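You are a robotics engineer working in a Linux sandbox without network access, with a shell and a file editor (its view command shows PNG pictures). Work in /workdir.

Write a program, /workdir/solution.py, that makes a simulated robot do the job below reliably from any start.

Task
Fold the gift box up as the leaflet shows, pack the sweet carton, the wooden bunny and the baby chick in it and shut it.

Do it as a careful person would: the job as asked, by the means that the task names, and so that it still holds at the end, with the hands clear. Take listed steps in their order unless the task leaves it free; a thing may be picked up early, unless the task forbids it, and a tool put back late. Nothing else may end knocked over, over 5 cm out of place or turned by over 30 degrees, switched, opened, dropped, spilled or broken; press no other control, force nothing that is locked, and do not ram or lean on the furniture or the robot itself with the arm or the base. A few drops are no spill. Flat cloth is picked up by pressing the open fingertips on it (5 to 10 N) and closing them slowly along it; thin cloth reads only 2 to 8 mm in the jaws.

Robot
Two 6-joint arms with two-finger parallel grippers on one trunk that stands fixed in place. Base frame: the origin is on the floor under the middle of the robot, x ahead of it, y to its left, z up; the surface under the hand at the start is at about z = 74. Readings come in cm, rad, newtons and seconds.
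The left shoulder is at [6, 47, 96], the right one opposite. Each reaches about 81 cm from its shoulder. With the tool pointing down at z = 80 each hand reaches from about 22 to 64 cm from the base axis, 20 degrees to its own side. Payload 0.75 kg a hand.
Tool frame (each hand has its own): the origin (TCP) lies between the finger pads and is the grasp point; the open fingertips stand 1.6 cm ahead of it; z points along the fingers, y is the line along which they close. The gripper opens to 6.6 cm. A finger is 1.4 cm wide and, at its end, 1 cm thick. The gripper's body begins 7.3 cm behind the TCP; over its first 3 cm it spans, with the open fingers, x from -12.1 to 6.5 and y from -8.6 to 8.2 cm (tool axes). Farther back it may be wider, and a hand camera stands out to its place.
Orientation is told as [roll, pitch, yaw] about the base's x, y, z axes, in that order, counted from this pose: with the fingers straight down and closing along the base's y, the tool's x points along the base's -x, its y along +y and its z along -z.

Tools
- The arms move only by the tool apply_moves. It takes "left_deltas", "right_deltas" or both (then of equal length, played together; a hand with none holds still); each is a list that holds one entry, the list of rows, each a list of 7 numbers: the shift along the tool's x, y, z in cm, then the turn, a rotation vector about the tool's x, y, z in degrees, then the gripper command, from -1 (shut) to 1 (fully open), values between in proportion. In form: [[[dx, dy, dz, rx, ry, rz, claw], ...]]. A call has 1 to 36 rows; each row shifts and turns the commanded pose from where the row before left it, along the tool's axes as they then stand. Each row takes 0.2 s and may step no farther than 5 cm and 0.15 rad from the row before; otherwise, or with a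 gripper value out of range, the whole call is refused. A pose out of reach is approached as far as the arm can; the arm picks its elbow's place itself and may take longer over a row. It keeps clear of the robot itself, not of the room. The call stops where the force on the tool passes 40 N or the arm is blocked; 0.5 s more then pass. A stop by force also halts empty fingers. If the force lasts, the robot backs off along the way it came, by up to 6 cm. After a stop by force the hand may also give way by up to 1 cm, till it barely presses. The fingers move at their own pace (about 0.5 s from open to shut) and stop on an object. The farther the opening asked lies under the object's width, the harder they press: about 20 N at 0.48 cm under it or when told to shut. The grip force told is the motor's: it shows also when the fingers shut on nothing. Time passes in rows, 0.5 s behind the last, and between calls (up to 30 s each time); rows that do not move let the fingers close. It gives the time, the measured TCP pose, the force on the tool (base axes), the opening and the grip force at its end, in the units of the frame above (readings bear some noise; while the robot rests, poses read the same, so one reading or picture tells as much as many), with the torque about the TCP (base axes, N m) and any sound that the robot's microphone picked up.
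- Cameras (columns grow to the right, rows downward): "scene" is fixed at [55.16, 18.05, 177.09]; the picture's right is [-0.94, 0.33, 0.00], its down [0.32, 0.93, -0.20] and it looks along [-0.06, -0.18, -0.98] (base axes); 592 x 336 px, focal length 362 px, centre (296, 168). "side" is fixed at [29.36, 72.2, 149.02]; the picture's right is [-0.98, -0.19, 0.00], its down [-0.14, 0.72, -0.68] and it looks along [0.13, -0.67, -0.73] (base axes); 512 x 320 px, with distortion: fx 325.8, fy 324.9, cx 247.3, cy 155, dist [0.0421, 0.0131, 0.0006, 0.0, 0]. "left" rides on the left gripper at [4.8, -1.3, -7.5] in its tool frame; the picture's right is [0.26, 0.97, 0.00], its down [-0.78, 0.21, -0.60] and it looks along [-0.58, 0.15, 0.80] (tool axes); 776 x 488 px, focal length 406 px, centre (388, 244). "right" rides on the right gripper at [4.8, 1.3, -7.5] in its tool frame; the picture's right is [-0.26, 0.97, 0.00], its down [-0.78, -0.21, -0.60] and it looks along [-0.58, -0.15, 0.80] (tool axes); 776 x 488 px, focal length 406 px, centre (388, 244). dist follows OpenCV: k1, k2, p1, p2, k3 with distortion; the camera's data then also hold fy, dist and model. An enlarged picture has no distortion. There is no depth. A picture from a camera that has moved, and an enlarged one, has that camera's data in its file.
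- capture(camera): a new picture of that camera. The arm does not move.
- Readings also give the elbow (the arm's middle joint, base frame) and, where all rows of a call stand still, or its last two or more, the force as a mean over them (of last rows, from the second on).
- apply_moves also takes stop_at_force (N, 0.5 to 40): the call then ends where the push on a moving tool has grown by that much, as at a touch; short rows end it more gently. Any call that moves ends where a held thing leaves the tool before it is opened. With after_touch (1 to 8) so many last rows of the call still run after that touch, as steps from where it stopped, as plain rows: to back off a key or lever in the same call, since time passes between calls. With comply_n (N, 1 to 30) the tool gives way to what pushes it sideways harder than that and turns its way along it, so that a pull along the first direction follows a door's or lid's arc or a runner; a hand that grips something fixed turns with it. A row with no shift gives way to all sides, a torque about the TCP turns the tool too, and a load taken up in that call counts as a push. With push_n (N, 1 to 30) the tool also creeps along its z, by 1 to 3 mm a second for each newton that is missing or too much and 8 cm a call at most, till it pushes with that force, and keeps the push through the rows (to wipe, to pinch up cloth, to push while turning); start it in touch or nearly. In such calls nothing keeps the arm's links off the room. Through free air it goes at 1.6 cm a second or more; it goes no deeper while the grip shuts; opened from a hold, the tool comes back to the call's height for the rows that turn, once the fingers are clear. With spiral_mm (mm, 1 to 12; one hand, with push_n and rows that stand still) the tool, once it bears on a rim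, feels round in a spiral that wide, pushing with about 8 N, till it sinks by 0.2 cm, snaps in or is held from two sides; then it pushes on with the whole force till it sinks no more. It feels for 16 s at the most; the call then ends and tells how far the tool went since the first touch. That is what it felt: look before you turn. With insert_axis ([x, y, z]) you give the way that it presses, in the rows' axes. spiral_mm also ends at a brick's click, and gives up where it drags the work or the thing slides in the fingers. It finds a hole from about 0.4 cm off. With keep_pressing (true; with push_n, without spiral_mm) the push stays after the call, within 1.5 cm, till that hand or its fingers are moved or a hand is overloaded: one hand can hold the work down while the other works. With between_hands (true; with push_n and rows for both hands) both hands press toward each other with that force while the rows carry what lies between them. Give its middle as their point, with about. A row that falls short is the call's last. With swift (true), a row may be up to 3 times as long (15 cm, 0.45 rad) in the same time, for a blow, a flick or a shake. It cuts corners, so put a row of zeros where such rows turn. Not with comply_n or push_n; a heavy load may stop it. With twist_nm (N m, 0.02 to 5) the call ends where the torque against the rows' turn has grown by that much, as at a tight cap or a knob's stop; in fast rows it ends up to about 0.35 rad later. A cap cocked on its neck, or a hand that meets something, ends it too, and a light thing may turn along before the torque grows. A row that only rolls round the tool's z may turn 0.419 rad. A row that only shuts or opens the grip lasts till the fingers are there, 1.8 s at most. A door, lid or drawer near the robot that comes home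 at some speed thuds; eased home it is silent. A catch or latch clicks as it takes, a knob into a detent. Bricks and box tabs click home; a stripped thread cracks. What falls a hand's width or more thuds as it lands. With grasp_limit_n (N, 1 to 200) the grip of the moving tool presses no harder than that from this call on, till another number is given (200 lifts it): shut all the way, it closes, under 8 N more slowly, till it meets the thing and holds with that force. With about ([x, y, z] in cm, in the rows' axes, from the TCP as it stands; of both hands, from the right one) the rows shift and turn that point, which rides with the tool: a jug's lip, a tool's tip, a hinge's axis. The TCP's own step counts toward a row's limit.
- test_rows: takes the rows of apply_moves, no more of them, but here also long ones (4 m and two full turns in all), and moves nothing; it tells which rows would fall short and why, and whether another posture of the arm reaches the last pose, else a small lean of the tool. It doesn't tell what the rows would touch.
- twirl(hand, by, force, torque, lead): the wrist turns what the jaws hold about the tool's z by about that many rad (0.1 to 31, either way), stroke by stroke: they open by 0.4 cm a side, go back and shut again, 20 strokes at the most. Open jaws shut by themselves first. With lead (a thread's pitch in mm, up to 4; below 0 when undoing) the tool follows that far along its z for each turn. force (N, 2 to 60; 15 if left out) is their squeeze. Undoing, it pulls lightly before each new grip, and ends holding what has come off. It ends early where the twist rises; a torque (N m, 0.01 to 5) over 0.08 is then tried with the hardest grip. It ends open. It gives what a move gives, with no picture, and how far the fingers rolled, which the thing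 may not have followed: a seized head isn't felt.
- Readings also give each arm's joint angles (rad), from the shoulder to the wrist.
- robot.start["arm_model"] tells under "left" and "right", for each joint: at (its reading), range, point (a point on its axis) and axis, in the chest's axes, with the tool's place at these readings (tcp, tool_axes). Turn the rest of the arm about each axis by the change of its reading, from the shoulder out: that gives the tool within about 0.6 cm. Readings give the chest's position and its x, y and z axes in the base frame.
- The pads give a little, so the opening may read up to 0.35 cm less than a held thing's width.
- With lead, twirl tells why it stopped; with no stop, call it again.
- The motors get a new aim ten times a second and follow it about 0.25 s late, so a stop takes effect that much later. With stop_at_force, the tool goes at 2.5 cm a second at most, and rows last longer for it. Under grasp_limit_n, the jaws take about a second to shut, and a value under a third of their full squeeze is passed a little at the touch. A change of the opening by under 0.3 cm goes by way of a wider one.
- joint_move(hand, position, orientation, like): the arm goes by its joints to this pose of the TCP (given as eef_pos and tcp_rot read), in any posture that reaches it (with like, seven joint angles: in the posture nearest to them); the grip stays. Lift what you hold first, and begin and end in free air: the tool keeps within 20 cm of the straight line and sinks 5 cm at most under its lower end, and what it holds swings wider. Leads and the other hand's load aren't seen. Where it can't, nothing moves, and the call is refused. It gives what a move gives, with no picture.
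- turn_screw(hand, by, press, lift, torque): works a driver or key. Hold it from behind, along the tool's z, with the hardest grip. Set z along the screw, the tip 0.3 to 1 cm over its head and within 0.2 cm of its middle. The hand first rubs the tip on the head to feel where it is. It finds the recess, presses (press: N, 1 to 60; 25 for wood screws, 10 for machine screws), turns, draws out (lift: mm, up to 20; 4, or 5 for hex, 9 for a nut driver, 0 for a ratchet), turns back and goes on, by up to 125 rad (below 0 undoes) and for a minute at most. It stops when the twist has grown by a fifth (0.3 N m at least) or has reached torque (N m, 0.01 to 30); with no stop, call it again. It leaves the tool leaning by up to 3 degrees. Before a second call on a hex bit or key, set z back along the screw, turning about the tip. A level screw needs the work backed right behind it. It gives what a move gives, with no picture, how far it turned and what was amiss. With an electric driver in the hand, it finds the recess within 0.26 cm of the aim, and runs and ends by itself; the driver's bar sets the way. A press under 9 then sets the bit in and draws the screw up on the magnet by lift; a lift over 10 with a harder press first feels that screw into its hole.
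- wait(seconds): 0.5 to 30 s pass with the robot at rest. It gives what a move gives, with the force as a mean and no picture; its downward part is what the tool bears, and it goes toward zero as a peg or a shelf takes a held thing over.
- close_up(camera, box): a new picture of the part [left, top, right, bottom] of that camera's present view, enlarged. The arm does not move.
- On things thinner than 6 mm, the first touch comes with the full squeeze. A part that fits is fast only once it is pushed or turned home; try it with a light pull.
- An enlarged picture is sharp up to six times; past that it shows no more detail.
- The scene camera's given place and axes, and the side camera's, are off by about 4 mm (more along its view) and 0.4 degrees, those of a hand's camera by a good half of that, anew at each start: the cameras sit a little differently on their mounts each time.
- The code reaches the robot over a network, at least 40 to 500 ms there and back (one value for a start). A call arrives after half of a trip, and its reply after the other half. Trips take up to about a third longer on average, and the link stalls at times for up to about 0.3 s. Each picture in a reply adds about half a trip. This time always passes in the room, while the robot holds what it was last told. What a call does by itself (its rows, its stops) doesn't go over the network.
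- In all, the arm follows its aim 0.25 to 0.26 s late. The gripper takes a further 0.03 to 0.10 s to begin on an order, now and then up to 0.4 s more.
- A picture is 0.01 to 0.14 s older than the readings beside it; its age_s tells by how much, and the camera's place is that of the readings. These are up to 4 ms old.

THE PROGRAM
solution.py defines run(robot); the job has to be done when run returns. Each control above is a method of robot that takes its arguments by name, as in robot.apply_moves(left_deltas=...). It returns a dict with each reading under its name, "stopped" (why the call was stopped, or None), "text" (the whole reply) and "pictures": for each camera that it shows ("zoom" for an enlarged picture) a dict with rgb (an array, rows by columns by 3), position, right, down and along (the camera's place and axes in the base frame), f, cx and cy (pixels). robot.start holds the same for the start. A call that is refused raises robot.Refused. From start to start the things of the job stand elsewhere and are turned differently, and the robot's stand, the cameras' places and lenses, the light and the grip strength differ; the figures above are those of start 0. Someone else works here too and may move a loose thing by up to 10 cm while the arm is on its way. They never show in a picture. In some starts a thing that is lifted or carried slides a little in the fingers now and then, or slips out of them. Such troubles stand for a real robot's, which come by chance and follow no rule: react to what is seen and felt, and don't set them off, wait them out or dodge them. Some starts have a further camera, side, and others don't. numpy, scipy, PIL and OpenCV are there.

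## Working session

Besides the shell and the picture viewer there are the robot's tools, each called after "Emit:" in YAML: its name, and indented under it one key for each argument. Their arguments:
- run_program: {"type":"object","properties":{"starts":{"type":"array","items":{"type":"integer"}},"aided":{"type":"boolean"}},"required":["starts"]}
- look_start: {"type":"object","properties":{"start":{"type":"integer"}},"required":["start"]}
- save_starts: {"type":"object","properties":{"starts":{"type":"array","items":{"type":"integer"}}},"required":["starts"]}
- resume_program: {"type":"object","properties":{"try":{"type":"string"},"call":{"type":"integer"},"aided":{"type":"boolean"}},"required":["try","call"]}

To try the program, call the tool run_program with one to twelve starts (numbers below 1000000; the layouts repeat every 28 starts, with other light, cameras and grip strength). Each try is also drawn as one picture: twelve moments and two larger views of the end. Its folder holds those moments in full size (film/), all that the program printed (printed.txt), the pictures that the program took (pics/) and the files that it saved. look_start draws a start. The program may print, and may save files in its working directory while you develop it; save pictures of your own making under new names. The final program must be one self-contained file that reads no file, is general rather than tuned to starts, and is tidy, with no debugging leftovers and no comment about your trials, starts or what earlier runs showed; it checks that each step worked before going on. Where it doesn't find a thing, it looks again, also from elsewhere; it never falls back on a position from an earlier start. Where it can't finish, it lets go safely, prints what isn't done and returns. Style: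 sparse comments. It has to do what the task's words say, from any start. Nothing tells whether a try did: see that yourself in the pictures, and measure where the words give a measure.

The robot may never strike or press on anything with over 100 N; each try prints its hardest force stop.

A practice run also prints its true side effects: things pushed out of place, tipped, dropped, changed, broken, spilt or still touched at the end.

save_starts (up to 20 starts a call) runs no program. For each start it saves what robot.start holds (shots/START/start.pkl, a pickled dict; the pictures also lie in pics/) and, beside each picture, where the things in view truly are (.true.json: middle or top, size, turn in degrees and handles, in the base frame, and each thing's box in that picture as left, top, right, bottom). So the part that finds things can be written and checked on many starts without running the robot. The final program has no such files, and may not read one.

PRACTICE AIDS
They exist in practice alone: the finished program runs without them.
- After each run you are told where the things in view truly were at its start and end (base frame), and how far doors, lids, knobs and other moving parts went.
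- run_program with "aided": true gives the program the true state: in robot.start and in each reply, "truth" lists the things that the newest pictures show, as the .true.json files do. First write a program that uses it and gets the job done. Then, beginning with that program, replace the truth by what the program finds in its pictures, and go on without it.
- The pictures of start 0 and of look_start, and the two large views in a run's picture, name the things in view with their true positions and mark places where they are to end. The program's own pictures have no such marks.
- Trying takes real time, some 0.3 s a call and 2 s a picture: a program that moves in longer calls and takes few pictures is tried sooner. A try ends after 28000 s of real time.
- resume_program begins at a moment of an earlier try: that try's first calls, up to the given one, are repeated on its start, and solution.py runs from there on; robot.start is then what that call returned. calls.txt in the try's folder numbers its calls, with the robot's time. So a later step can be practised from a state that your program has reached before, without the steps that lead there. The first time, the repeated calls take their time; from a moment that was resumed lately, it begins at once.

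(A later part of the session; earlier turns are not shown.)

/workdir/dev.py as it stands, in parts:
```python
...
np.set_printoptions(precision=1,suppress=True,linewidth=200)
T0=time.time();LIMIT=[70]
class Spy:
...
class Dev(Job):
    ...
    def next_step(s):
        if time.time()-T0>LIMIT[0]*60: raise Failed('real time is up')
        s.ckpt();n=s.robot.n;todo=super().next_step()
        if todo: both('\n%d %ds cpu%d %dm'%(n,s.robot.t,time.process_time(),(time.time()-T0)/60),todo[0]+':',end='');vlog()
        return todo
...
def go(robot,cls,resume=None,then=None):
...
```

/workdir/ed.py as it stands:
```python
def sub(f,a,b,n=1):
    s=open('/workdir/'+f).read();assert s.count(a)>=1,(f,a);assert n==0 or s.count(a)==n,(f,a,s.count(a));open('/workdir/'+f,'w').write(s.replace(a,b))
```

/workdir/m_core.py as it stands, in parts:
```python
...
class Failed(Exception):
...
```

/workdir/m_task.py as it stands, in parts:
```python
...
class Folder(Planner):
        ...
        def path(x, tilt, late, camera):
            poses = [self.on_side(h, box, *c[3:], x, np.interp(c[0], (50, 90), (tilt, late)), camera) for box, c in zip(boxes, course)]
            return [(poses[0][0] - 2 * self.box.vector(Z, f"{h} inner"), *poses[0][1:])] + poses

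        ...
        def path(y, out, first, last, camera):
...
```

```bash
cd /workdir && python3 - <<'E'
from ed import sub
sub('dev.py',"if time.time()-T0>LIMIT[0]*60: raise Failed('real time is up')","if time.time()>LIMIT[0] or (PROBE and s.box['back']>30): raise Failed('real time is up')")
sub('dev.py','T0=time.time();LIMIT=[70]',"T0=time.time();LIMIT=[1e12];PROBE=[]\nSTART=int(os.getcwd().split('start')[-1]) if 'start' in os.getcwd() else -1")
E
cat > mk <<'E'
#!/bin/bash
# mk CLASS MINUTES [probe starts]
cat > /workdir/solution.py <<F
import sys;sys.path.insert(0,'/workdir')
from dev import *
LIMIT[0]=$(( $(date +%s) + $2 * 60 ))
if START in [$3]: PROBE.append(1)
def run(robot): go(robot,$1)
F
E
chmod +x mk; ./mk Aided 72 7,12,25,27; cat solution.py; python3 -c "import solution"
```

```text
import sys;sys.path.insert(0,'/workdir')
from dev import *
LIMIT[0]=1797888209
if START in [7,12,25,27]: PROBE.append(1)
def run(robot): go(robot,Aided)
```

Emit:
run_program:
  starts: [0,15,21,30,33,47,50,3,7,12,25,27]
  aided: true

```text
start 0: the program ran to its end; ended at 1010 s after 445 calls; force stops 0; side effects: gift box front is still touched; picture: runs/067_start0/film.png
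truly, at the start (base frame, cm): gift box middle [36.9, 21.0, 74.1], turned -96.0 degrees; sweet carton middle [56.2, -12.0, 75.5], turned -46.0 degrees; gift box inside top [37.3, 21.0, 74.2], turned -96.0 degrees; wooden bunny middle [50.6, -18.0, 75.3], turned -136.0 degrees; baby chick middle [44.6, -23.3, 76.1], turned -46.0 degrees; gift box right inner wall middle [34.8, 2.6, 74.1], turned to 0.0 degrees (shut 90.0, open 0.0); gift box right front ear middle [27.5, 10.8, 74.1], turned to -0.0 degrees (shut 90.0, open 0.0); gift box front wall middle [28.6, 22.0, 74.1], turned to -0.0 degrees (shut 90.0, open 0.0); gift box right outer wall middle [35.5, 9.0, 74.1], turned to -0.0 degrees (shut 90.0, open 0.0); gift box right wall top middle [35.2, 5.8, 74.1], turned to 0.0 degrees (shut 90.0, open 0.0); gift tray middle [50.5, -17.6, 74.5], turned -46.0 degrees; gift box right back ear middle [43.8, 9.0, 74.1], turned to 0.0 degrees (shut 90.0, open 0.0); gift box back wall middle [45.2, 20.1, 74.1], turned to -0.0 degrees (shut 90.0, open 0.0); gift box left front ear middle [30.0, 33.1, 74.1], turned to -0.0 degrees (shut 90.0, open 0.0); gift box left outer wall middle [38.2, 33.1, 74.1], turned to -0.0 degrees (shut 90.0, open 0.0); gift box left back ear middle [46.3, 31.2, 74.1], turned to 0.0 degrees (shut 90.0, open 0.0)
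truly, at the end (base frame, cm): gift box middle [40.5, 10.8, 74.1], turned -95.0 degrees; sweet carton middle [56.2, -12.0, 75.5], turned -46.0 degrees; gift box inside top [40.9, 10.7, 74.2], turned -95.0 degrees; wooden bunny middle [50.6, -18.0, 75.3], turned -136.0 degrees; baby chick middle [44.6, -23.3, 76.1], turned -46.0 degrees; gift box front wall middle [35.1, 11.2, 77.1], turned to 89.5 degrees (shut 90.0, open 0.0); gift box left front ear middle [38.2, 19.9, 77.0], turned to 87.7 degrees (shut 90.0, open 0.0); gift box left back ear middle [44.5, 19.5, 77.1], turned to 85.6 degrees (shut 90.0, open 0.0); gift box back wall middle [46.0, 10.3, 77.1], turned to 85.9 degrees (shut 90.0, open 0.0); gift box right front ear middle [36.7, 2.2, 77.0], turned to 89.3 degrees (shut 90.0, open 0.0); gift box left outer wall middle [41.5, 22.8, 74.1], turned to 0.0 degrees (shut 90.0, open 0.0); gift box lid middle [45.9, 10.3, 85.3], turned to 7.6 degrees (shut 90.0, open 0.0); gift box right inner wall middle [39.6, 1.0, 80.0], turned to 61.8 degrees (shut 90.0, open 0.0); gift box right back ear middle [42.9, 1.5, 77.1], turned to 85.7 degrees (shut 90.0, open 0.0); gift box right outer wall middle [39.5, -0.1, 76.5], turned to 51.9 degrees (shut 90.0, open 0.0); gift box left wall top middle [41.8, 26.0, 74.1], turned to 0.1 degrees (shut 90.0, open 0.0)
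truly, parts that move: gift box right inner wall turns from 90 (shut) to 0 (open) degrees: 0 at the start, 0 to 128.3 on the way, 61.8 at the end; gift box right front ear turns from 90 (shut) to 0 (open) degrees: -0 at the start, -6.4 to 150.9 on the way, 89.3 at the end; gift box front wall turns from 90 (shut) to 0 (open) degrees: -0 at the start, -0.3 to 143.2 on the way, 89.5 at the end; gift box right outer wall turns from 90 (shut) to 0 (open) degrees: -0 at the start, -0.8 to 90.6 on the way, 51.9 at the end; gift box right wall top turns from 90 (shut) to 0 (open) degrees: 0 at the start, -0.6 to 95.2 on the way, 52.2 at the end; gift box right back ear turns from 90 (shut) to 0 (open) degrees: 0 at the start, -6.4 to 152.8 on the way, 85.7 at the end; gift box back wall turns from 90 (shut) to 0 (open) degrees: -0 at the start, -0 to 93.6 on the way, 85.9 at the end; gift box left front ear turns from 90 (shut) to 0 (open) degrees: -0 at the start, -6.4 to 148.8 on the way, 87.7 at the end

start 15: the program ran to its end; ended at 370 s after 148 calls; force stops 0; side effects: gift box is still touched; picture: runs/067_start15/film.png
truly, at the start (base frame, cm): gift box middle [30.1, 15.3, 74.1], turned -74.0 degrees; sweet carton middle [52.8, 1.5, 75.5], turned -3.0 degrees; gift box inside top [30.5, 15.4, 74.2], turned -74.0 degrees; wooden bunny middle [52.8, -6.7, 75.3], turned -93.0 degrees; baby chick middle [52.0, -14.7, 76.1], turned -3.0 degrees; gift box right inner wall middle [35.2, -2.5, 74.1], turned to 0.0 degrees (shut 90.0, open 0.0); gift box back wall middle [38.2, 17.6, 74.1], turned to -0.0 degrees (shut 90.0, open 0.0); gift box lid middle [46.1, 19.8, 74.1], turned to -0.0 degrees (shut 90.0, open 0.0); gift box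 left back ear middle [34.9, 28.3, 74.1], turned to 0.0 degrees (shut 90.0, open 0.0); gift box left lid wing middle [43.3, 29.9, 74.1], turned to 0.0 degrees (shut 90.0, open 0.0); gift box right wall top middle [34.3, 0.5, 74.1], turned to 0.0 degrees (shut 90.0, open 0.0); gift box right outer wall middle [33.4, 3.6, 74.1], turned to -0.0 degrees (shut 90.0, open 0.0); gift box tuck flap middle [53.7, 22.0, 74.1], turned to -0.0 degrees (shut 90.0, open 0.0); gift box right front ear middle [25.3, 2.3, 74.1], turned to -0.0 degrees (shut 90.0, open 0.0); gift box left outer wall middle [26.8, 26.9, 74.1], turned to -0.0 degrees (shut 90.0, open 0.0); gift box right lid wing middle [49.1, 9.7, 74.1], turned to 0.0 degrees (shut 90.0, open 0.0)
truly, at the end (base frame, cm): gift box middle [40.0, 14.9, 74.1], turned -108.0 degrees; sweet carton middle [52.8, 1.0, 75.5], turned -3.0 degrees; gift box inside top [40.4, 14.7, 74.2], turned -108.0 degrees; wooden bunny middle [52.9, -7.2, 75.3], turned -93.0 degrees; baby chick middle [52.1, -15.2, 76.1], turned -3.0 degrees; gift box front wall middle [32.1, 17.5, 74.5], turned to 6.9 degrees (shut 90.0, open 0.0); gift box right outer wall middle [36.2, 3.4, 74.1], turned to 0.0 degrees (shut 90.0, open 0.0); gift box back wall middle [45.7, 13.0, 77.0], turned to 77.4 degrees (shut 90.0, open 0.0); gift box right back ear middle [42.2, 2.4, 76.9], turned to -1.1 degrees (shut 90.0, open 0.0); gift box left front ear middle [35.8, 28.1, 74.5], turned to 0.2 degrees (shut 90.0, open 0.0); gift box right wall top middle [35.2, 0.3, 74.1], turned to -0.4 degrees (shut 90.0, open 0.0); gift box right front ear middle [28.8, 6.8, 74.5], turned to 0.5 degrees (shut 90.0, open 0.0); gift box lid middle [47.4, 12.4, 85.1],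 turned to -0.1 degrees (shut 90.0, open 0.0); gift box right lid wing middle [44.2, 2.4, 85.2], turned to -1.1 degrees (shut 90.0, open 0.0); gift box right inner wall middle [34.2, -2.7, 74.1], turned to 0.4 degrees (shut 90.0, open 0.0); gift box left outer wall middle [43.8, 26.4, 74.1], turned to 0.0 degrees (shut 90.0, open 0.0)
truly, parts that move: gift box right inner wall turns from 90 (shut) to 0 (open) degrees: 0 at the start, 0 to 0.6 on the way, 0.4 at the end; gift box back wall turns from 90 (shut) to 0 (open) degrees: -0 at the start, -0 to 91.5 on the way, 77.4 at the end; gift box lid turns from 90 (shut) to 0 (open) degrees: -0 at the start, -0.6 to 11 on the way, -0.1 at the end; gift box left back ear turns from 90 (shut) to 0 (open) degrees: 0 at the start, -1.3 to 0 on the way, -1.2 at the end; gift box left lid wing turns from 90 (shut) to 0 (open) degrees: 0 at the start, 0 to 0.8 on the way, 0.8 at the end; gift box right wall top turns from 90 (shut) to 0 (open) degrees: 0 at the start, -0.6 to 0 on the way, -0.4 at the end; gift box right outer wall turns from 90 (shut) to 0 (open) degrees: -0 at the start, -0 to 0.1 on the way, 0 at the end; gift box tuck flap turns from 90 (shut) to 0 (open) degrees: -0 at the start, -1 to 2.5 on the way, -0.5 at the end

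start 21: the program ran to its end; ended at 485 s after 214 calls; force stops 0; side effects: gift box is still touched; picture: runs/067_start21/film.png
truly, at the start (base frame, cm): gift box middle [33.1, 17.9, 74.1], turned -100.0 degrees; sweet carton middle [49.7, -19.6, 75.5], turned -123.0 degrees; gift box inside top [33.5, 17.9, 74.2], turned -100.0 degrees; wooden bunny middle [42.6, -15.5, 75.3], turned 147.0 degrees; baby chick middle [36.1, -10.8, 76.1], turned -123.0 degrees; gift tray middle [43.0, -15.3, 74.5], turned -123.0 degrees; gift box right inner wall middle [29.8, -0.3, 74.1], turned to 0.0 degrees (shut 90.0, open 0.0); gift box front wall middle [25.0, 19.5, 74.1], turned to 0.0 degrees (shut 90.0, open 0.0); gift box right wall top middle [30.3, 2.9, 74.1], turned to 0.0 degrees (shut 90.0, open 0.0); gift box right outer wall middle [30.9, 6.0, 74.1], turned to -0.0 degrees (shut 90.0, open 0.0); gift box right front ear middle [23.1, 8.4, 74.1], turned to -0.0 degrees (shut 90.0, open 0.0); gift box back wall middle [41.4, 16.4, 74.1], turned to -0.0 degrees (shut 90.0, open 0.0); gift box right back ear middle [39.2, 5.4, 74.1], turned to 0.0 degrees (shut 90.0, open 0.0); gift box left front ear middle [27.1, 30.4, 74.1], turned to -0.0 degrees (shut 90.0, open 0.0); gift box left outer wall middle [35.3, 29.8, 74.1], turned to -0.0 degrees (shut 90.0, open 0.0); gift box left back ear middle [43.2, 27.5, 74.1], turned to 0.0 degrees (shut 90.0, open 0.0)
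truly, at the end (base frame, cm): gift box middle [39.9, 17.4, 74.1], turned -90.0 degrees; sweet carton middle [49.7, -19.6, 75.5], turned -123.0 degrees; gift box inside top [40.3, 17.4, 74.2], turned -90.0 degrees; wooden bunny middle [42.6, -15.5, 75.3], turned 147.0 degrees; baby chick middle [36.1, -10.8, 76.1], turned -123.0 degrees; gift box front wall middle [31.5, 17.3, 74.2], turned to 1.1 degrees (shut 90.0, open 0.0); gift box right outer wall middle [39.9, 5.3, 74.2], turned to 2.0 degrees (shut 90.0, open 0.0); gift box right back ear middle [46.0, 6.2, 76.8], turned to -1.2 degrees (shut 90.0, open 0.0); gift box back wall middle [45.9, 17.4, 77.0], turned to 76.2 degrees (shut 90.0, open 0.0); gift box right wall top middle [39.9, 2.1, 74.3], turned to 3.6 degrees (shut 90.0, open 0.0); gift box left front ear middle [31.6, 28.5, 74.2], turned to 0.2 degrees (shut 90.0, open 0.0); gift box right front ear middle [31.7, 6.2, 74.2], turned to 1.2 degrees (shut 90.0, open 0.0); gift box right inner wall middle [39.9, -1.1, 74.8], turned to 3.2 degrees (shut 90.0, open 0.0); gift box right lid wing middle [48.0, 6.9, 85.1], turned to -0.0 degrees (shut 90.0, open 0.0); gift box lid middle [47.9, 17.4, 85.0], turned to -0.5 degrees (shut 90.0, open 0.0); gift box left outer wall middle [39.8, 29.5, 74.1], turned to 0.0 degrees (shut 90.0, open 0.0)
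truly, parts that move: gift box right inner wall turns from 90 (shut) to 0 (open) degrees: 0 at the start, 0 to 3.2 on the way, 3.2 at the end; gift box front wall turns from 90 (shut) to 0 (open) degrees: 0 at the start, 0 to 1.1 on the way, 1.1 at the end; gift box right wall top turns from 90 (shut) to 0 (open) degrees: 0 at the start, -0.7 to 3.6 on the way, 3.6 at the end; gift box right outer wall turns from 90 (shut) to 0 (open) degrees: -0 at the start, -0 to 3.2 on the way, 2 at the end; gift box right front ear turns from 90 (shut) to 0 (open) degrees: -0 at the start, -0 to 1.4 on the way, 1.2 at the end; gift box back wall turns from 90 (shut) to 0 (open) degrees: -0 at the start, -0 to 91.6 on the way, 76.2 at the end; gift box right back ear turns from 90 (shut) to 0 (open) degrees: 0 at the start, -1.4 to 0 on the way, -1.2 at the end; gift box left front ear turns from 90 (shut) to 0 (open) degrees: -0 at the start, -0 to 0.2 on the way, 0.2 at the end

start 30: the program ran to its end; ended at 356 s after 172 calls; force stops 0; side effects: gift box is still touched; picture: runs/067_start30/film.png
truly, at the start (base frame, cm): gift box middle [28.3, 2.4, 74.1], turned -115.0 degrees; sweet carton middle [41.9, -26.7, 75.5], turned -64.0 degrees; gift box inside top [28.6, 2.2, 74.2], turned -115.0 degrees; wooden bunny middle [34.7, -30.7, 75.3], turned -154.0 degrees; baby chick middle [27.3, -33.9, 76.1], turned -64.0 degrees; gift box back wall middle [35.8, -1.2, 74.1], turned to -0.0 degrees (shut 90.0, open 0.0); gift box left back ear middle [40.4, 9.0, 74.1], turned to 0.0 degrees (shut 90.0, open 0.0); gift box lid middle [43.2, -4.7, 74.1], turned to -0.0 degrees (shut 90.0, open 0.0); gift box left outer wall middle [33.4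, 13.4, 74.1], turned to -0.0 degrees (shut 90.0, open 0.0); gift box left lid wing middle [47.8, 4.8, 74.1], turned to 0.0 degrees (shut 90.0, open 0.0); gift box right back ear middle [30.9, -11.2, 74.1], turned to 0.0 degrees (shut 90.0, open 0.0); gift box left wall top middle [34.8, 16.3, 74.1], turned to 0.0 degrees (shut 90.0, open 0.0); gift box front wall middle [20.7, 6.0, 74.1], turned to 0.0 degrees (shut 90.0, open 0.0); gift box right outer wall middle [23.1, -8.5, 74.1], turned to -0.0 degrees (shut 90.0, open 0.0); gift box right lid wing middle [38.9, -14.2, 74.1], turned to 0.0 degrees (shut 90.0, open 0.0); gift box tuck flap middle [50.4, -8.1, 74.1], turned to -0.0 degrees (shut 90.0, open 0.0)
truly, at the end (base frame, cm): gift box middle [28.4, 2.4, 74.1], turned -119.0 degrees; sweet carton middle [41.9, -26.7, 75.5], turned -64.0 degrees; gift box inside top [28.7, 2.2, 74.2], turned -119.0 degrees; wooden bunny middle [34.7, -30.7, 75.3], turned -154.0 degrees; baby chick middle [27.3, -33.9, 76.1], turned -64.0 degrees; gift box left outer wall middle [34.2, 13.0, 74.1], turned to 0.0 degrees (shut 90.0, open 0.0); gift box left front ear middle [26.6, 16.2, 74.1], turned to 0.0 degrees (shut 90.0, open 0.0); gift box left wall top middle [35.8, 15.8, 74.1], turned to -0.0 degrees (shut 90.0, open 0.0); gift box front wall middle [21.1, 6.4, 74.1], turned to 0.4 degrees (shut 90.0, open 0.0); gift box left back ear middle [40.9, 8.2, 74.1], turned to 0.1 degrees (shut 90.0, open 0.0); gift box back wall middle [35.7, -1.6, 74.1], turned to -0.0 degrees (shut 90.0, open 0.0); gift box left inner wall middle [37.3, 18.6, 74.1], turned to -0.0 degrees (shut 90.0, open 0.0); gift box right outer wall middle [22.5, -8.2, 74.1], turned to 0.0 degrees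 (shut 90.0, open 0.0); gift box left lid wing middle [48.1, 3.5, 74.1], turned to 0.0 degrees (shut 90.0, open 0.0); gift box right front ear middle [15.8, -3.4, 74.1], turned to -0.0 degrees (shut 90.0, open 0.0); gift box lid middle [42.9, -5.6, 74.1], turned to -0.0 degrees (shut 90.0, open 0.0)
truly, parts that move: gift box back wall turns from 90 (shut) to 0 (open) degrees: -0 at the start, -0 to -0 on the way, -0 at the end; gift box left back ear turns from 90 (shut) to 0 (open) degrees: 0 at the start, 0 to 0.1 on the way, 0.1 at the end; gift box lid turns from 90 (shut) to 0 (open) degrees: -0 at the start, -0 to -0 on the way, -0 at the end; gift box left outer wall turns from 90 (shut) to 0 (open) degrees: -0 at the start, -0 to 0.1 on the way, 0 at the end; gift box left lid wing turns from 90 (shut) to 0 (open) degrees: 0 at the start, 0 to 0 on the way, 0 at the end; gift box right back ear turns from 90 (shut) to 0 (open) degrees: 0 at the start, 0 to 0 on the way, 0 at the end; gift box left wall top turns from 90 (shut) to 0 (open) degrees: 0 at the start, 0 to 0 on the way, -0 at the end; gift box front wall turns from 90 (shut) to 0 (open) degrees: 0 at the start, 0 to 0.5 on the way, 0.4 at the end

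start 33: the program ran to its end; ended at 264 s after 126 calls; force stops 0; side effects: gift box is still touched; picture: runs/067_start33/film.png
truly, at the start (base frame, cm): gift box middle [34.9, 8.1, 74.1], turned -87.0 degrees; sweet carton middle [54.2, -16.2, 75.5], turned -12.0 degrees; gift box inside top [35.3, 8.1, 74.2], turned -87.0 degrees; wooden bunny middle [52.9, -24.3, 75.3], turned -102.0 degrees; baby chick middle [50.8, -32.0, 76.1], turned -12.0 degrees; gift tray middle [52.5, -24.0, 74.5], turned -12.0 degrees; gift box right inner wall middle [35.8, -10.4, 74.1], turned to 0.0 degrees (shut 90.0, open 0.0); gift box front wall middle [26.6, 7.7, 74.1], turned to 0.0 degrees (shut 90.0, open 0.0); gift box back wall middle [43.2, 8.5, 74.1], turned to -0.0 degrees (shut 90.0, open 0.0); gift box right outer wall middle [35.5, -4.0, 74.1], turned to -0.0 degrees (shut 90.0, open 0.0); gift box right wall top middle [35.6, -7.2, 74.1], turned to 0.0 degrees (shut 90.0, open 0.0); gift box right front ear middle [27.2, -3.5, 74.1], turned to -0.0 degrees (shut 90.0, open 0.0); gift box left outer wall middle [34.3, 20.2, 74.1], turned to -0.0 degrees (shut 90.0, open 0.0); gift box right back ear middle [43.6, -2.7, 74.1], turned to 0.0 degrees (shut 90.0, open 0.0); gift box left front ear middle [26.2, 18.9, 74.1], turned to -0.0 degrees (shut 90.0, open 0.0); gift box left back ear middle [42.5, 19.7, 74.1], turned to 0.0 degrees (shut 90.0, open 0.0)
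truly, at the end (base frame, cm): gift box middle [41.8, 8.7, 74.1], turned -95.0 degrees; sweet carton middle [54.2, -16.2, 75.5], turned -12.0 degrees; gift box inside top [42.2, 8.6, 74.2], turned -95.0 degrees; wooden bunny middle [52.9, -24.3, 75.3], turned -102.0 degrees; baby chick middle [50.8, -32.0, 76.1], turned -12.0 degrees; gift box back wall middle [47.7, 8.1, 77.0], turned to 77.8 degrees (shut 90.0, open 0.0); gift box front wall middle [33.5, 9.4, 74.4], turned to 6.6 degrees (shut 90.0, open 0.0); gift box right back ear middle [46.7, -3.0, 76.9], turned to -1.1 degrees (shut 90.0, open 0.0); gift box right outer wall middle [40.7, -3.4, 74.1], turned to 0.0 degrees (shut 90.0, open 0.0); gift box left front ear middle [34.7, 20.5, 74.4], turned to 0.3 degrees (shut 90.0, open 0.0); gift box right wall top middle [40.4, -6.6, 74.1], turned to -0.4 degrees (shut 90.0, open 0.0); gift box lid middle [49.4, 8.0, 85.1], turned to 0.2 degrees (shut 90.0, open 0.0); gift box right front ear middle [32.6, -1.8, 74.5], turned to 1.2 degrees (shut 90.0, open 0.0); gift box right lid wing middle [48.5, -2.5, 85.2], turned to 0.0 degrees (shut 90.0, open 0.0); gift box right inner wall middle [40.1, -9.8, 74.1], turned to 0.4 degrees (shut 90.0, open 0.0); gift box left back ear middle [48.8, 19.3, 76.9], turned to -1.3 degrees (shut 90.0, open 0.0)
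truly, parts that move: gift box right inner wall turns from 90 (shut) to 0 (open) degrees: 0 at the start, 0 to 0.7 on the way, 0.4 at the end; gift box front wall turns from 90 (shut) to 0 (open) degrees: 0 at the start, 0 to 22.7 on the way, 6.6 at the end; gift box back wall turns from 90 (shut) to 0 (open) degrees: -0 at the start, -0 to 87.8 on the way, 77.8 at the end; gift box right outer wall turns from 90 (shut) to 0 (open) degrees: -0 at the start, -0 to 0.3 on the way, 0 at the end; gift box right wall top turns from 90 (shut) to 0 (open) degrees: 0 at the start, -0.6 to 0 on the way, -0.4 at the end; gift box right front ear turns from 90 (shut) to 0 (open) degrees: -0 at the start, -0 to 1.4 on the way, 1.2 at the end; gift box left outer wall turns from 90 (shut) to 0 (open) degrees: -0 at the start, -0 to 0.6 on the way, 0 at the end; gift box right back ear turns from 90 (shut) to 0 (open) degrees: 0 at the start, -1.7 to 0 on the way, -1.1 at the end

start 47: the program ran to its end; ended at 1020 s after 450 calls; force stops 0; side effects: gift box front is still touched; picture: runs/067_start47/film.png
truly, at the start (base frame, cm): gift box middle [33.7, 10.3, 74.1], turned -68.0 degrees; sweet carton middle [49.5, -30.9, 75.5], turned -167.0 degrees; gift box inside top [34.1, 10.5, 74.2], turned -68.0 degrees; wooden bunny middle [47.2, -23.0, 75.3], turned 103.0 degrees; baby chick middle [45.8, -15.1, 76.1], turned -167.0 degrees; gift box back wall middle [41.4, 13.5, 74.1], turned to -0.0 degrees (shut 90.0, open 0.0); gift box front wall middle [26.0, 7.2, 74.1], turned to 0.0 degrees (shut 90.0, open 0.0); gift box left outer wall middle [29.1, 21.5, 74.1], turned to -0.0 degrees (shut 90.0, open 0.0); gift box left back ear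 middle [37.1, 23.8, 74.1], turned to 0.0 degrees (shut 90.0, open 0.0); gift box left front ear middle [21.9, 17.6, 74.1], turned to -0.0 degrees (shut 90.0, open 0.0); gift box right outer wall middle [38.2, -0.9, 74.1], turned to -0.0 degrees (shut 90.0, open 0.0); gift tray middle [47.7, -23.1, 74.5], turned -167.0 degrees; gift box left wall top middle [27.9, 24.5, 74.1], turned to 0.0 degrees (shut 90.0, open 0.0); gift box right back ear middle [45.5, 3.0, 74.1], turned to 0.0 degrees (shut 90.0, open 0.0); gift box right front ear middle [30.3, -3.1, 74.1], turned to -0.0 degrees (shut 90.0, open 0.0); gift box right inner wall middle [40.7, -6.8, 74.1], turned to 0.0 degrees (shut 90.0, open 0.0)
truly, at the end (base frame, cm): gift box middle [37.0, 12.7, 74.1], turned -95.0 degrees; sweet carton middle [49.5, -30.9, 75.5], turned -167.0 degrees; gift box inside top [37.4, 12.7, 74.2], turned -95.0 degrees; wooden bunny middle [47.2, -23.0, 75.3], turned 103.0 degrees; baby chick middle [45.8, -15.1, 76.1], turned -167.0 degrees; gift box front wall middle [31.6, 13.2, 77.1], turned to 89.2 degrees (shut 90.0, open 0.0); gift box left front ear middle [34.8, 21.9, 77.0], turned to 87.5 degrees (shut 90.0, open 0.0); gift box left back ear middle [41.0, 21.4, 77.1], turned to 85.8 degrees (shut 90.0, open 0.0); gift box back wall middle [42.5, 12.2, 77.1], turned to 86.1 degrees (shut 90.0, open 0.0); gift box right front ear middle [33.2, 4.1, 77.0], turned to 87.8 degrees (shut 90.0, open 0.0); gift box left outer wall middle [38.1, 24.7, 74.1], turned to 0.0 degrees (shut 90.0, open 0.0); gift box lid middle [42.4, 12.2, 85.3], turned to 8.1 degrees (shut 90.0, open 0.0); gift box right inner wall middle [36.1, 2.6, 80.9], turned to 35.4 degrees (shut 90.0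, open 0.0); gift box right back ear middle [39.4, 3.5, 77.1], turned to 87.9 degrees (shut 90.0, open 0.0); gift box right outer wall middle [36.0, 1.8, 76.5], turned to 51.9 degrees (shut 90.0, open 0.0); gift box left lid wing middle [43.3, 22.7, 85.4], turned to 0.0 degrees (shut 90.0, open 0.0)
truly, parts that move: gift box back wall turns from 90 (shut) to 0 (open) degrees: -0 at the start, -0 to 91.9 on the way, 86.1 at the end; gift box front wall turns from 90 (shut) to 0 (open) degrees: 0 at the start, 0 to 141.4 on the way, 89.2 at the end; gift box left outer wall turns from 90 (shut) to 0 (open) degrees: -0 at the start, -0 to 0.3 on the way, 0 at the end; gift box left back ear turns from 90 (shut) to 0 (open) degrees: 0 at the start, -1.2 to 146 on the way, 85.8 at the end; gift box left front ear turns from 90 (shut) to 0 (open) degrees: -0 at the start, -4.3 to 148.4 on the way, 87.5 at the end; gift box right outer wall turns from 90 (shut) to 0 (open) degrees: -0 at the start, -0.1 to 91 on the way, 51.9 at the end; gift box left wall top turns from 90 (shut) to 0 (open) degrees: 0 at the start, -0.1 to 0 on the way, -0 at the end; gift box right back ear turns from 90 (shut) to 0 (open) degrees: 0 at the start, -6.4 to 151.8 on the way, 87.9 at the end

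start 50: the program ran to its end; ended at 1134 s after 513 calls; force stops 1, the hardest at 40 N; side effects: gift box front is still touched; picture: runs/067_start50/film.png
truly, at the start (base frame, cm): gift box middle [38.1, 10.8, 74.1], turned -83.0 degrees; sweet carton middle [43.1, -22.4, 75.5], turned -16.0 degrees; gift box inside top [38.5, 10.8, 74.2], turned -83.0 degrees; wooden bunny middle [41.3, -30.5, 75.3], turned -106.0 degrees; baby chick middle [38.7, -38.0, 76.1], turned -16.0 degrees; gift box front wall middle [29.9, 9.7, 74.1], turned to 0.0 degrees (shut 90.0, open 0.0); gift tray middle [40.9, -30.1, 74.5], turned -16.0 degrees; gift box right front ear middle [31.4, -1.4, 74.1], turned to -0.0 degrees (shut 90.0, open 0.0); gift box right outer wall middle [39.6, -1.3, 74.1], turned to -0.0 degrees (shut 90.0, open 0.0); gift box back wall middle [46.4, 11.8, 74.1], turned to -0.0 degrees (shut 90.0, open 0.0); gift box right wall top middle [40.0, -4.5, 74.1], turned to 0.0 degrees (shut 90.0, open 0.0); gift box left front ear middle [28.6, 20.9, 74.1], turned to -0.0 degrees (shut 90.0, open 0.0); gift box right back ear middle [47.6, 0.7, 74.1], turned to 0.0 degrees (shut 90.0, open 0.0); gift box left outer wall middle [36.6, 22.8, 74.1], turned to -0.0 degrees (shut 90.0, open 0.0); gift box right inner wall middle [40.4, -7.6, 74.1], turned to 0.0 degrees (shut 90.0, open 0.0); gift box left wall top middle [36.2, 26.0, 74.1], turned to 0.0 degrees (shut 90.0, open 0.0)
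truly, at the end (base frame, cm): gift box middle [42.4, 9.8, 74.1], turned -81.0 degrees; sweet carton middle [43.1, -22.4, 75.5], turned -16.0 degrees; gift box inside top [42.8, 9.8, 74.2], turned -81.0 degrees; wooden bunny middle [41.3, -30.5, 75.3], turned -106.0 degrees; baby chick middle [38.7, -38.0, 76.1], turned -16.0 degrees; gift box front wall middle [37.0, 9.0, 77.1], turned to 89.1 degrees (shut 90.0, open 0.0); gift box left front ear middle [38.0, 18.1, 77.0], turned to 88.0 degrees (shut 90.0, open 0.0); gift box left back ear middle [44.4, 18.6, 77.1], turned to 99.0 degrees (shut 90.0, open 0.0); gift box back wall middle [47.9, 10.6, 77.1], turned to 85.4 degrees (shut 90.0, open 0.0); gift box left outer wall middle [40.6, 21.7, 74.1], turned to 0.1 degrees (shut 90.0, open 0.0); gift box right front ear middle [40.7, 0.5, 77.0], turned to 88.4 degrees (shut 90.0, open 0.0); gift box lid middle [47.9, 10.6, 85.3], turned to 6.9 degrees (shut 90.0, open 0.0); gift box left wall top middle [40.1, 24.9, 74.1], turned to -0.0 degrees (shut 90.0, open 0.0); gift box left lid wing middle [46.4, 21.0, 85.4], turned to 0.5 degrees (shut 90.0, open 0.0); gift box right back ear middle [47.0, 1.1, 77.1], turned to 79.6 degrees (shut 90.0, open 0.0); gift box right inner wall middle [44.1, -1.8, 79.7], turned to 76.0 degrees (shut 90.0, open 0.0)
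truly, parts that move: gift box front wall turns from 90 (shut) to 0 (open) degrees: 0 at the start, 0 to 159 on the way, 89.1 at the end; gift box right front ear turns from 90 (shut) to 0 (open) degrees: -0 at the start, -51.6 to 148.9 on the way, 88.4 at the end; gift box right outer wall turns from 90 (shut) to 0 (open) degrees: -0 at the start, -0.1 to 90.5 on the way, 35.6 at the end; gift box back wall turns from 90 (shut) to 0 (open) degrees: -0 at the start, -0 to 90.1 on the way, 85.4 at the end; gift box right wall top turns from 90 (shut) to 0 (open) degrees: 0 at the start, -0.6 to 68.2 on the way, 33.2 at the end; gift box left front ear turns from 90 (shut) to 0 (open) degrees: -0 at the start, -51.6 to 149 on the way, 88 at the end; gift box right back ear turns from 90 (shut) to 0 (open) degrees: 0 at the start, -6.4 to 154.9 on the way, 79.6 at the end; gift box left outer wall turns from 90 (shut) to 0 (open) degrees: -0 at the start, -0 to 0.6 on the way, 0.1 at the end

start 3: the program ran to its end; ended at 1137 s after 495 calls; force stops 1, the hardest at 40 N; side effects: gift box front is still touched; picture: runs/067_start3/film.png
truly, at the start (base frame, cm): gift box middle [32.3, 2.9, 74.1], turned -105.0 degrees; sweet carton middle [41.2, -26.6, 75.5], turned 18.0 degrees; gift box inside top [32.7, 2.8, 74.2], turned -105.0 degrees; wooden bunny middle [44.2, -34.3, 75.3], turned -72.0 degrees; baby chick middle [46.3, -42.0, 76.1], turned 18.0 degrees; gift box right outer wall middle [29.2, -8.8, 74.1], turned to -0.0 degrees (shut 90.0, open 0.0); gift box front wall middle [24.3, 5.0, 74.1], turned to 0.0 degrees (shut 90.0, open 0.0); gift box right wall top middle [28.4, -12.0, 74.1], turned to 0.0 degrees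 (shut 90.0, open 0.0); gift box back wall middle [40.4, 0.7, 74.1], turned to -0.0 degrees (shut 90.0, open 0.0); gift box right back ear middle [37.3, -10.1, 74.1], turned to 0.0 degrees (shut 90.0, open 0.0); gift box right inner wall middle [27.5, -15.0, 74.1], turned to 0.0 degrees (shut 90.0, open 0.0); gift box left front ear middle [27.3, 15.8, 74.1], turned to -0.0 degrees (shut 90.0, open 0.0); gift box left outer wall middle [35.4, 14.5, 74.1], turned to -0.0 degrees (shut 90.0, open 0.0); gift box left back ear middle [43.1, 11.5, 74.1], turned to 0.0 degrees (shut 90.0, open 0.0); gift box lid middle [48.3, -1.4, 74.1], turned to -0.0 degrees (shut 90.0, open 0.0); gift box right lid wing middle [45.7, -11.6, 74.1], turned to 0.0 degrees (shut 90.0, open 0.0)
truly, at the end (base frame, cm): gift box middle [43.3, 7.2, 74.1], turned -96.0 degrees; sweet carton middle [41.2, -26.6, 75.5], turned 18.0 degrees; gift box inside top [43.7, 7.2, 74.2], turned -96.0 degrees; wooden bunny middle [44.2, -34.3, 75.3], turned -72.0 degrees; baby chick middle [46.3, -42.0, 76.1], turned 18.0 degrees; gift box front wall middle [38.0, 7.8, 77.1], turned to 88.6 degrees (shut 90.0, open 0.0); gift box left front ear middle [41.2, 16.5, 77.0], turned to 86.2 degrees (shut 90.0, open 0.0); gift box left back ear middle [47.4, 15.9, 77.1], turned to 85.2 degrees (shut 90.0, open 0.0); gift box left outer wall middle [44.5, 19.3, 74.1], turned to 0.1 degrees (shut 90.0, open 0.0); gift box back wall middle [48.9, 6.7, 77.1], turned to 85.9 degrees (shut 90.0, open 0.0); gift box right front ear middle [39.4, -1.4, 77.0], turned to 87.7 degrees (shut 90.0, open 0.0); gift box lid middle [49.0, 6.7, 85.3], turned to 5.5 degrees (shut 90.0, open 0.0); gift box left wall top middle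 [44.9, 22.5, 74.1], turned to -0.0 degrees (shut 90.0, open 0.0); gift box left lid wing middle [50.0, 17.1, 85.4], turned to -0.0 degrees (shut 90.0, open 0.0); gift box right inner wall middle [42.4, -2.6, 79.9], turned to 74.1 degrees (shut 90.0, open 0.0); gift box right back ear middle [45.7, -1.9, 77.1], turned to 89.4 degrees (shut 90.0, open 0.0)
truly, parts that move: gift box right outer wall turns from 90 (shut) to 0 (open) degrees: -0 at the start, -0.1 to 90.6 on the way, 51.4 at the end; gift box front wall turns from 90 (shut) to 0 (open) degrees: 0 at the start, 0 to 143.7 on the way, 88.6 at the end; gift box right wall top turns from 90 (shut) to 0 (open) degrees: 0 at the start, -0.6 to 96.7 on the way, 43 at the end; gift box back wall turns from 90 (shut) to 0 (open) degrees: -0 at the start, -0 to 93.6 on the way, 85.9 at the end; gift box right back ear turns from 90 (shut) to 0 (open) degrees: 0 at the start, -6.5 to 149.7 on the way, 89.4 at the end; gift box right inner wall turns from 90 (shut) to 0 (open) degrees: 0 at the start, 0 to 126.4 on the way, 74.1 at the end; gift box left front ear turns from 90 (shut) to 0 (open) degrees: -0 at the start, -6.3 to 146.4 on the way, 86.2 at the end; gift box left outer wall turns from 90 (shut) to 0 (open) degrees: -0 at the start, -0 to 0.5 on the way, 0.1 at the end

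start 7: the program ran to its end; ended at 221 s after 102 calls; force stops 0; side effects: gift box is still touched; gift box front is still touched; picture: runs/067_start7/film.png
truly, at the start (base frame, cm): gift box middle [37.9, 15.8, 74.1], turned -98.0 degrees; sweet carton middle [40.5, -30.1, 75.5], turned 90.0 degrees; gift box inside top [38.3, 15.7, 74.2], turned -98.0 degrees; wooden bunny middle [48.7, -29.7, 75.3], turned 0.0 degrees; baby chick middle [56.7, -30.1, 76.1], turned 90.0 degrees; gift tray middle [48.5, -30.1, 74.5], turned 90.0 degrees; gift box right front ear middle [28.3, 5.8, 74.1], turned to -0.0 degrees (shut 90.0, open 0.0); gift box right inner wall middle [35.4, -2.6, 74.1], turned to 0.0 degrees (shut 90.0, open 0.0); gift box right outer wall middle [36.3, 3.8, 74.1], turned to -0.0 degrees (shut 90.0, open 0.0); gift box right wall top middle [35.9, 0.6, 74.1], turned to 0.0 degrees (shut 90.0, open 0.0); gift box front wall middle [29.7, 16.9, 74.1], turned to 0.0 degrees (shut 90.0, open 0.0); gift box right back ear middle [44.5, 3.6, 74.1], turned to 0.0 degrees (shut 90.0, open 0.0); gift box back wall middle [46.2, 14.6, 74.1], turned to -0.0 degrees (shut 90.0, open 0.0); gift box left front ear middle [31.3, 27.9, 74.1], turned to -0.0 degrees (shut 90.0, open 0.0); gift box left outer wall middle [39.6, 27.7, 74.1], turned to -0.0 degrees (shut 90.0, open 0.0); gift box right lid wing middle [53.1, 3.1, 74.1], turned to 0.0 degrees (shut 90.0, open 0.0)
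truly, at the end (base frame, cm): gift box middle [38.5, 15.3, 74.1], turned -102.0 degrees; sweet carton middle [40.5, -30.1, 75.5], turned 90.0 degrees; gift box inside top [38.9, 15.2, 74.2], turned -102.0 degrees; wooden bunny middle [48.7, -29.7, 75.3], turned 0.0 degrees; baby chick middle [56.7, -30.1, 76.1], turned 90.0 degrees; gift box right outer wall middle [35.9, 3.5, 74.1], turned to 0.7 degrees (shut 90.0, open 0.0); gift box right front ear middle [28.1, 6.1, 74.1], turned to 0.7 degrees (shut 90.0, open 0.0); gift box front wall middle [30.4, 17.1, 74.1], turned to 0.0 degrees (shut 90.0, open 0.0); gift box right wall top middle [35.3, 0.3, 74.2], turned to -0.0 degrees (shut 90.0, open 0.0); gift box right back ear middle [43.4, 2.8, 76.0], turned to 0.0 degrees (shut 90.0, open 0.0); gift box back wall middle [45.9, 13.7, 76.1], turned to 42.9 degrees (shut 90.0, open 0.0); gift box right inner wall middle [34.6, -2.8, 74.2], turned to -0.0 degrees (shut 90.0, open 0.0); gift box left front ear middle [32.9, 28.0, 74.1], turned to 0.0 degrees (shut 90.0, open 0.0); gift box left outer wall middle [41.1, 27.1, 74.1], turned to 0.2 degrees (shut 90.0, open 0.0); gift box right lid wing middle [49.6, 2.2, 81.9], turned to -0.0 degrees (shut 90.0, open 0.0); gift box lid middle [51.8, 12.5, 81.8], turned to 0.4 degrees (shut 90.0, open 0.0)
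truly, parts that move: gift box right front ear turns from 90 (shut) to 0 (open) degrees: -0 at the start, -0 to 0.7 on the way, 0.7 at the end; gift box right inner wall turns from 90 (shut) to 0 (open) degrees: 0 at the start, 0 to 0 on the way, -0 at the end; gift box right outer wall turns from 90 (shut) to 0 (open) degrees: -0 at the start, -0 to 0.8 on the way, 0.7 at the end; gift box right wall top turns from 90 (shut) to 0 (open) degrees: 0 at the start, 0 to 0 on the way, -0 at the end; gift box front wall turns from 90 (shut) to 0 (open) degrees: 0 at the start, 0 to 0.1 on the way, 0 at the end; gift box right back ear turns from 90 (shut) to 0 (open) degrees: 0 at the start, 0 to 0 on the way, 0 at the end; gift box back wall turns from 90 (shut) to 0 (open) degrees: -0 at the start, -0 to 91.4 on the way, 42.9 at the end; gift box left front ear turns from 90 (shut) to 0 (open) degrees: -0 at the start, -0 to -0 on the way, 0 at the end

start 12: the program ran to its end; ended at 228 s after 99 calls; force stops 0; side effects: gift box is still touched; gift box front is still touched; gift box right side is still touched; picture: runs/067_start12/film.png
truly, at the start (base frame, cm): gift box middle [38.0, 19.7, 74.1], turned -85.0 degrees; sweet carton middle [46.7, -23.0, 75.5], turned 102.0 degrees; gift box inside top [38.4, 19.7, 74.2], turned -85.0 degrees; wooden bunny middle [54.6, -20.8, 75.3], turned 12.0 degrees; baby chick middle [62.5, -19.6, 76.1], turned 102.0 degrees; gift box front wall middle [29.7, 18.9, 74.1], turned to 0.0 degrees (shut 90.0, open 0.0); gift box right front ear middle [30.8, 7.8, 74.1], turned to -0.0 degrees (shut 90.0, open 0.0); gift box right outer wall middle [39.1, 7.7, 74.1], turned to -0.0 degrees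 (shut 90.0, open 0.0); gift box right wall top middle [39.4, 4.4, 74.1], turned to 0.0 degrees (shut 90.0, open 0.0); gift box right inner wall middle [39.7, 1.3, 74.1], turned to 0.0 degrees (shut 90.0, open 0.0); gift box right back ear middle [47.1, 9.3, 74.1], turned to 0.0 degrees (shut 90.0, open 0.0); gift box back wall middle [46.3, 20.5, 74.1], turned to -0.0 degrees (shut 90.0, open 0.0); gift box left front ear middle [28.8, 30.1, 74.1], turned to -0.0 degrees (shut 90.0, open 0.0); gift box left outer wall middle [36.9, 31.8, 74.1], turned to -0.0 degrees (shut 90.0, open 0.0); gift box left wall top middle [36.6, 35.0, 74.1], turned to 0.0 degrees (shut 90.0, open 0.0); gift box left back ear middle [45.1, 31.6, 74.1], turned to 0.0 degrees (shut 90.0, open 0.0)
truly, at the end (base frame, cm): gift box middle [38.4, 19.5, 74.1], turned -88.0 degrees; sweet carton middle [46.7, -23.0, 75.5], turned 102.0 degrees; gift box inside top [38.8, 19.5, 74.2], turned -88.0 degrees; wooden bunny middle [54.6, -20.8, 75.3], turned 12.0 degrees; baby chick middle [62.5, -19.6, 76.1], turned 102.0 degrees; gift box right front ear middle [30.7, 8.0, 74.2], turned to 1.4 degrees (shut 90.0, open 0.0); gift box right outer wall middle [38.9, 7.4, 74.1], turned to 0.5 degrees (shut 90.0, open 0.0); gift box front wall middle [30.1, 19.2, 74.1], turned to 0.0 degrees (shut 90.0, open 0.0); gift box right wall top middle [39.1, 4.2, 74.2], turned to -0.0 degrees (shut 90.0, open 0.0); gift box right inner wall middle [39.2, 1.0, 74.2], turned to -0.0 degrees (shut 90.0, open 0.0); gift box right back ear middle [46.3, 8.7, 76.0], turned to 0.0 degrees (shut 90.0, open 0.0); gift box back wall middle [46.0, 19.8, 76.2], turned to 43.1 degrees (shut 90.0, open 0.0); gift box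 left front ear middle [29.8, 30.4, 74.1], turned to 0.0 degrees (shut 90.0, open 0.0); gift box left outer wall middle [37.9, 31.6, 74.1], turned to 0.0 degrees (shut 90.0, open 0.0); gift box right lid wing middle [52.5, 9.6, 81.9], turned to -0.0 degrees (shut 90.0, open 0.0); gift box lid middle [52.0, 20.1, 81.8], turned to 0.5 degrees (shut 90.0, open 0.0)
truly, parts that move: gift box front wall turns from 90 (shut) to 0 (open) degrees: 0 at the start, 0 to 0 on the way, 0 at the end; gift box right front ear turns from 90 (shut) to 0 (open) degrees: -0 at the start, -0 to 1.5 on the way, 1.4 at the end; gift box right outer wall turns from 90 (shut) to 0 (open) degrees: -0 at the start, -0 to 1.6 on the way, 0.5 at the end; gift box right wall top turns from 90 (shut) to 0 (open) degrees: 0 at the start, 0 to 0 on the way, -0 at the end; gift box right inner wall turns from 90 (shut) to 0 (open) degrees: 0 at the start, 0 to 0 on the way, -0 at the end; gift box right back ear turns from 90 (shut) to 0 (open) degrees: 0 at the start, 0 to 0 on the way, 0 at the end; gift box back wall turns from 90 (shut) to 0 (open) degrees: -0 at the start, -0 to 91 on the way, 43.1 at the end; gift box left front ear turns from 90 (shut) to 0 (open) degrees: -0 at the start, -0 to -0 on the way, 0 at the end

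start 25: the program ran to its end; ended at 186 s after 89 calls; force stops 0; side effects: gift box is still touched; gift box front is still touched; picture: runs/067_start25/film.png
truly, at the start (base frame, cm): gift box middle [35.7, 19.3, 74.1], turned -66.0 degrees; sweet carton middle [32.3, -29.7, 75.5], turned 113.0 degrees; gift box inside top [36.1, 19.4, 74.2], turned -66.0 degrees; wooden bunny middle [39.7, -26.1, 75.3], turned 23.0 degrees; baby chick middle [47.2, -23.4, 76.1], turned 113.0 degrees; gift box right front ear middle [32.8, 5.7, 74.1], turned to -0.0 degrees (shut 90.0, open 0.0); gift box front wall middle [28.1, 15.9, 74.1], turned to 0.0 degrees (shut 90.0, open 0.0); gift box right outer wall middle [40.6, 8.2, 74.1], turned to -0.0 degrees (shut 90.0, open 0.0); gift box right wall top middle [41.9, 5.3, 74.1], turned to 0.0 degrees (shut 90.0, open 0.0); gift box right inner wall middle [43.2, 2.4, 74.1], turned to 0.0 degrees (shut 90.0, open 0.0); gift box right back ear middle [47.7, 12.4, 74.1], turned to 0.0 degrees (shut 90.0, open 0.0); gift box back wall middle [43.3, 22.7, 74.1], turned to -0.0 degrees (shut 90.0, open 0.0); gift box left front ear middle [23.6, 26.2, 74.1], turned to -0.0 degrees (shut 90.0, open 0.0); gift box left outer wall middle [30.7, 30.3, 74.1], turned to -0.0 degrees (shut 90.0, open 0.0); gift tray middle [39.7, -26.6, 74.5], turned 113.0 degrees; gift box left wall top middle [29.4, 33.3, 74.1], turned to 0.0 degrees (shut 90.0, open 0.0)
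truly, at the end (base frame, cm): gift box middle [37.0, 18.7, 74.1], turned -74.0 degrees; sweet carton middle [32.3, -29.7, 75.5], turned 113.0 degrees; gift box inside top [37.4, 18.8, 74.2], turned -74.0 degrees; wooden bunny middle [39.7, -26.1, 75.3], turned 23.0 degrees; baby chick middle [47.2, -23.4, 76.1], turned 113.0 degrees; gift box right front ear middle [32.3, 5.7, 74.2], turned to 1.3 degrees (shut 90.0, open 0.0); gift box right outer wall middle [40.4, 7.1, 74.1], turned to 0.8 degrees (shut 90.0, open 0.0); gift box front wall middle [29.0, 16.4, 74.1], turned to 0.0 degrees (shut 90.0, open 0.0); gift box right wall top middle [41.3, 4.0, 74.2], turned to -0.0 degrees (shut 90.0, open 0.0); gift box right inner wall middle [42.2, 0.9, 74.2], turned to -0.0 degrees (shut 90.0, open 0.0); gift box right back ear middle [47.2, 10.0, 76.1], turned to -0.0 degrees (shut 90.0, open 0.0); gift box back wall middle [44.1, 20.8, 76.2], turned to 45.4 degrees (shut 90.0, open 0.0); gift box left front ear middle [26.0, 27.1, 74.1], turned to 0.6 degrees (shut 90.0, open 0.0); gift box left outer wall middle [33.6, 30.3, 74.1], turned to 0.1 degrees (shut 90.0, open 0.0); gift box right lid wing middle [52.7, 12.4, 82.2], turned to -0.0 degrees (shut 90.0, open 0.0); gift box lid middle [49.6, 22.4, 82.2], turned to 0.7 degrees (shut 90.0, open 0.0)
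truly, parts that move: gift box right front ear turns from 90 (shut) to 0 (open) degrees: -0 at the start, -0 to 1.3 on the way, 1.3 at the end; gift box front wall turns from 90 (shut) to 0 (open) degrees: 0 at the start, 0 to 1.7 on the way, 0 at the end; gift box right outer wall turns from 90 (shut) to 0 (open) degrees: -0 at the start, -0 to 1.2 on the way, 0.8 at the end; gift box right wall top turns from 90 (shut) to 0 (open) degrees: 0 at the start, 0 to 0 on the way, -0 at the end; gift box right inner wall turns from 90 (shut) to 0 (open) degrees: 0 at the start, 0 to 0 on the way, -0 at the end; gift box right back ear turns from 90 (shut) to 0 (open) degrees: 0 at the start, 0 to 0 on the way, -0 at the end; gift box back wall turns from 90 (shut) to 0 (open) degrees: -0 at the start, -0 to 92.8 on the way, 45.4 at the end; gift box left front ear turns from 90 (shut) to 0 (open) degrees: -0 at the start, -0 to 0.6 on the way, 0.6 at the end

start 27: the program ran to its end; ended at 89 s after 43 calls; force stops 0; side effects: none; picture: runs/067_start27/film.png
truly, at the start (base frame, cm): gift box middle [24.3, 15.5, 74.1], turned -81.0 degrees; sweet carton middle [44.3, -31.6, 75.5], turned 114.0 degrees; gift box inside top [24.7, 15.5, 74.2], turned -81.0 degrees; wooden bunny middle [51.6, -27.8, 75.3], turned 24.0 degrees; baby chick middle [59.0, -24.9, 76.1], turned 114.0 degrees; gift box right back ear middle [34.1, 5.7, 74.1], turned to 0.0 degrees (shut 90.0, open 0.0); gift box right lid wing middle [42.4, 7.7, 74.1], turned to 0.0 degrees (shut 90.0, open 0.0); gift box right outer wall middle [26.2, 3.5, 74.1], turned to -0.0 degrees (shut 90.0, open 0.0); gift box back wall middle [32.6, 16.8, 74.1], turned to -0.0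 degrees (shut 90.0, open 0.0); gift box right wall top middle [26.7, 0.3, 74.1], turned to 0.0 degrees (shut 90.0, open 0.0); gift box lid middle [40.7, 18.0, 74.1], turned to -0.0 degrees (shut 90.0, open 0.0); gift box right inner wall middle [27.2, -2.8, 74.1], turned to 0.0 degrees (shut 90.0, open 0.0); gift tray middle [51.6, -28.3, 74.5], turned 114.0 degrees; gift box right front ear middle [17.9, 3.2, 74.1], turned to -0.0 degrees (shut 90.0, open 0.0); gift box tuck flap middle [48.5, 19.2, 74.1], turned to -0.0 degrees (shut 90.0, open 0.0); gift box front wall middle [16.1, 14.2, 74.1], turned to 0.0 degrees (shut 90.0, open 0.0)
truly, at the end (base frame, cm): gift box middle [24.3, 15.5, 74.1], turned -81.0 degrees; sweet carton middle [44.3, -31.6, 75.5], turned 114.0 degrees; gift box inside top [24.7, 15.5, 74.2], turned -81.0 degrees; wooden bunny middle [51.6, -27.8, 75.3], turned 24.0 degrees; baby chick middle [59.0, -24.9, 76.1], turned 114.0 degrees; gift box left inner wall middle [21.5, 33.8, 74.1], turned to 0.0 degrees (shut 90.0, open 0.0); gift box left wall top middle [22.0, 30.6, 74.1], turned to 0.0 degrees (shut 90.0, open 0.0); gift box left outer wall middle [22.5, 27.4, 74.1], turned to -0.0 degrees (shut 90.0, open 0.0); gift box left back ear middle [30.7, 27.8, 74.1], turned to 0.0 degrees (shut 90.0, open 0.0); gift box left front ear middle [14.5, 25.3, 74.1], turned to -0.0 degrees (shut 90.0, open 0.0); blue t-shirt middle [26.0, -63.8, 76.3]; gift box left lid wing middle [39.2, 28.4, 74.1], turned to 0.0 degrees (shut 90.0, open 0.0); gift box back wall middle [32.6, 16.8, 74.1], turned to -0.0 degrees (shut 90.0, open 0.0); gift box front wall middle [16.1, 14.2, 74.1], turned to 0.0 degrees (shut 90.0, open 0.0); checked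 napkin middle [46.5, -60.1, 75.5]; gift box lid middle [40.7, 18.0, 74.1], turned to -0.0 degrees (shut 90.0, open 0.0)
truly, parts that move: gift box right back ear turns from 90 (shut) to 0 (open) degrees: 0 at the start, 0 to 0 on the way, 0 at the end; gift box right lid wing turns from 90 (shut) to 0 (open) degrees: 0 at the start, 0 to 0 on the way, 0 at the end; gift box right outer wall turns from 90 (shut) to 0 (open) degrees: -0 at the start, -0 to -0 on the way, -0 at the end; gift box back wall turns from 90 (shut) to 0 (open) degrees: -0 at the start, -0 to -0 on the way, -0 at the end; gift box right wall top turns from 90 (shut) to 0 (open) degrees: 0 at the start, 0 to 0 on the way, 0 at the end; gift box lid turns from 90 (shut) to 0 (open) degrees: -0 at the start, -0 to -0 on the way, -0 at the end; gift box right inner wall turns from 90 (shut) to 0 (open) degrees: 0 at the start, 0 to 0 on the way, 0 at the end; gift box right front ear turns from 90 (shut) to 0 (open) degrees: -0 at the start, -0 to -0 on the way, -0 at the end
```

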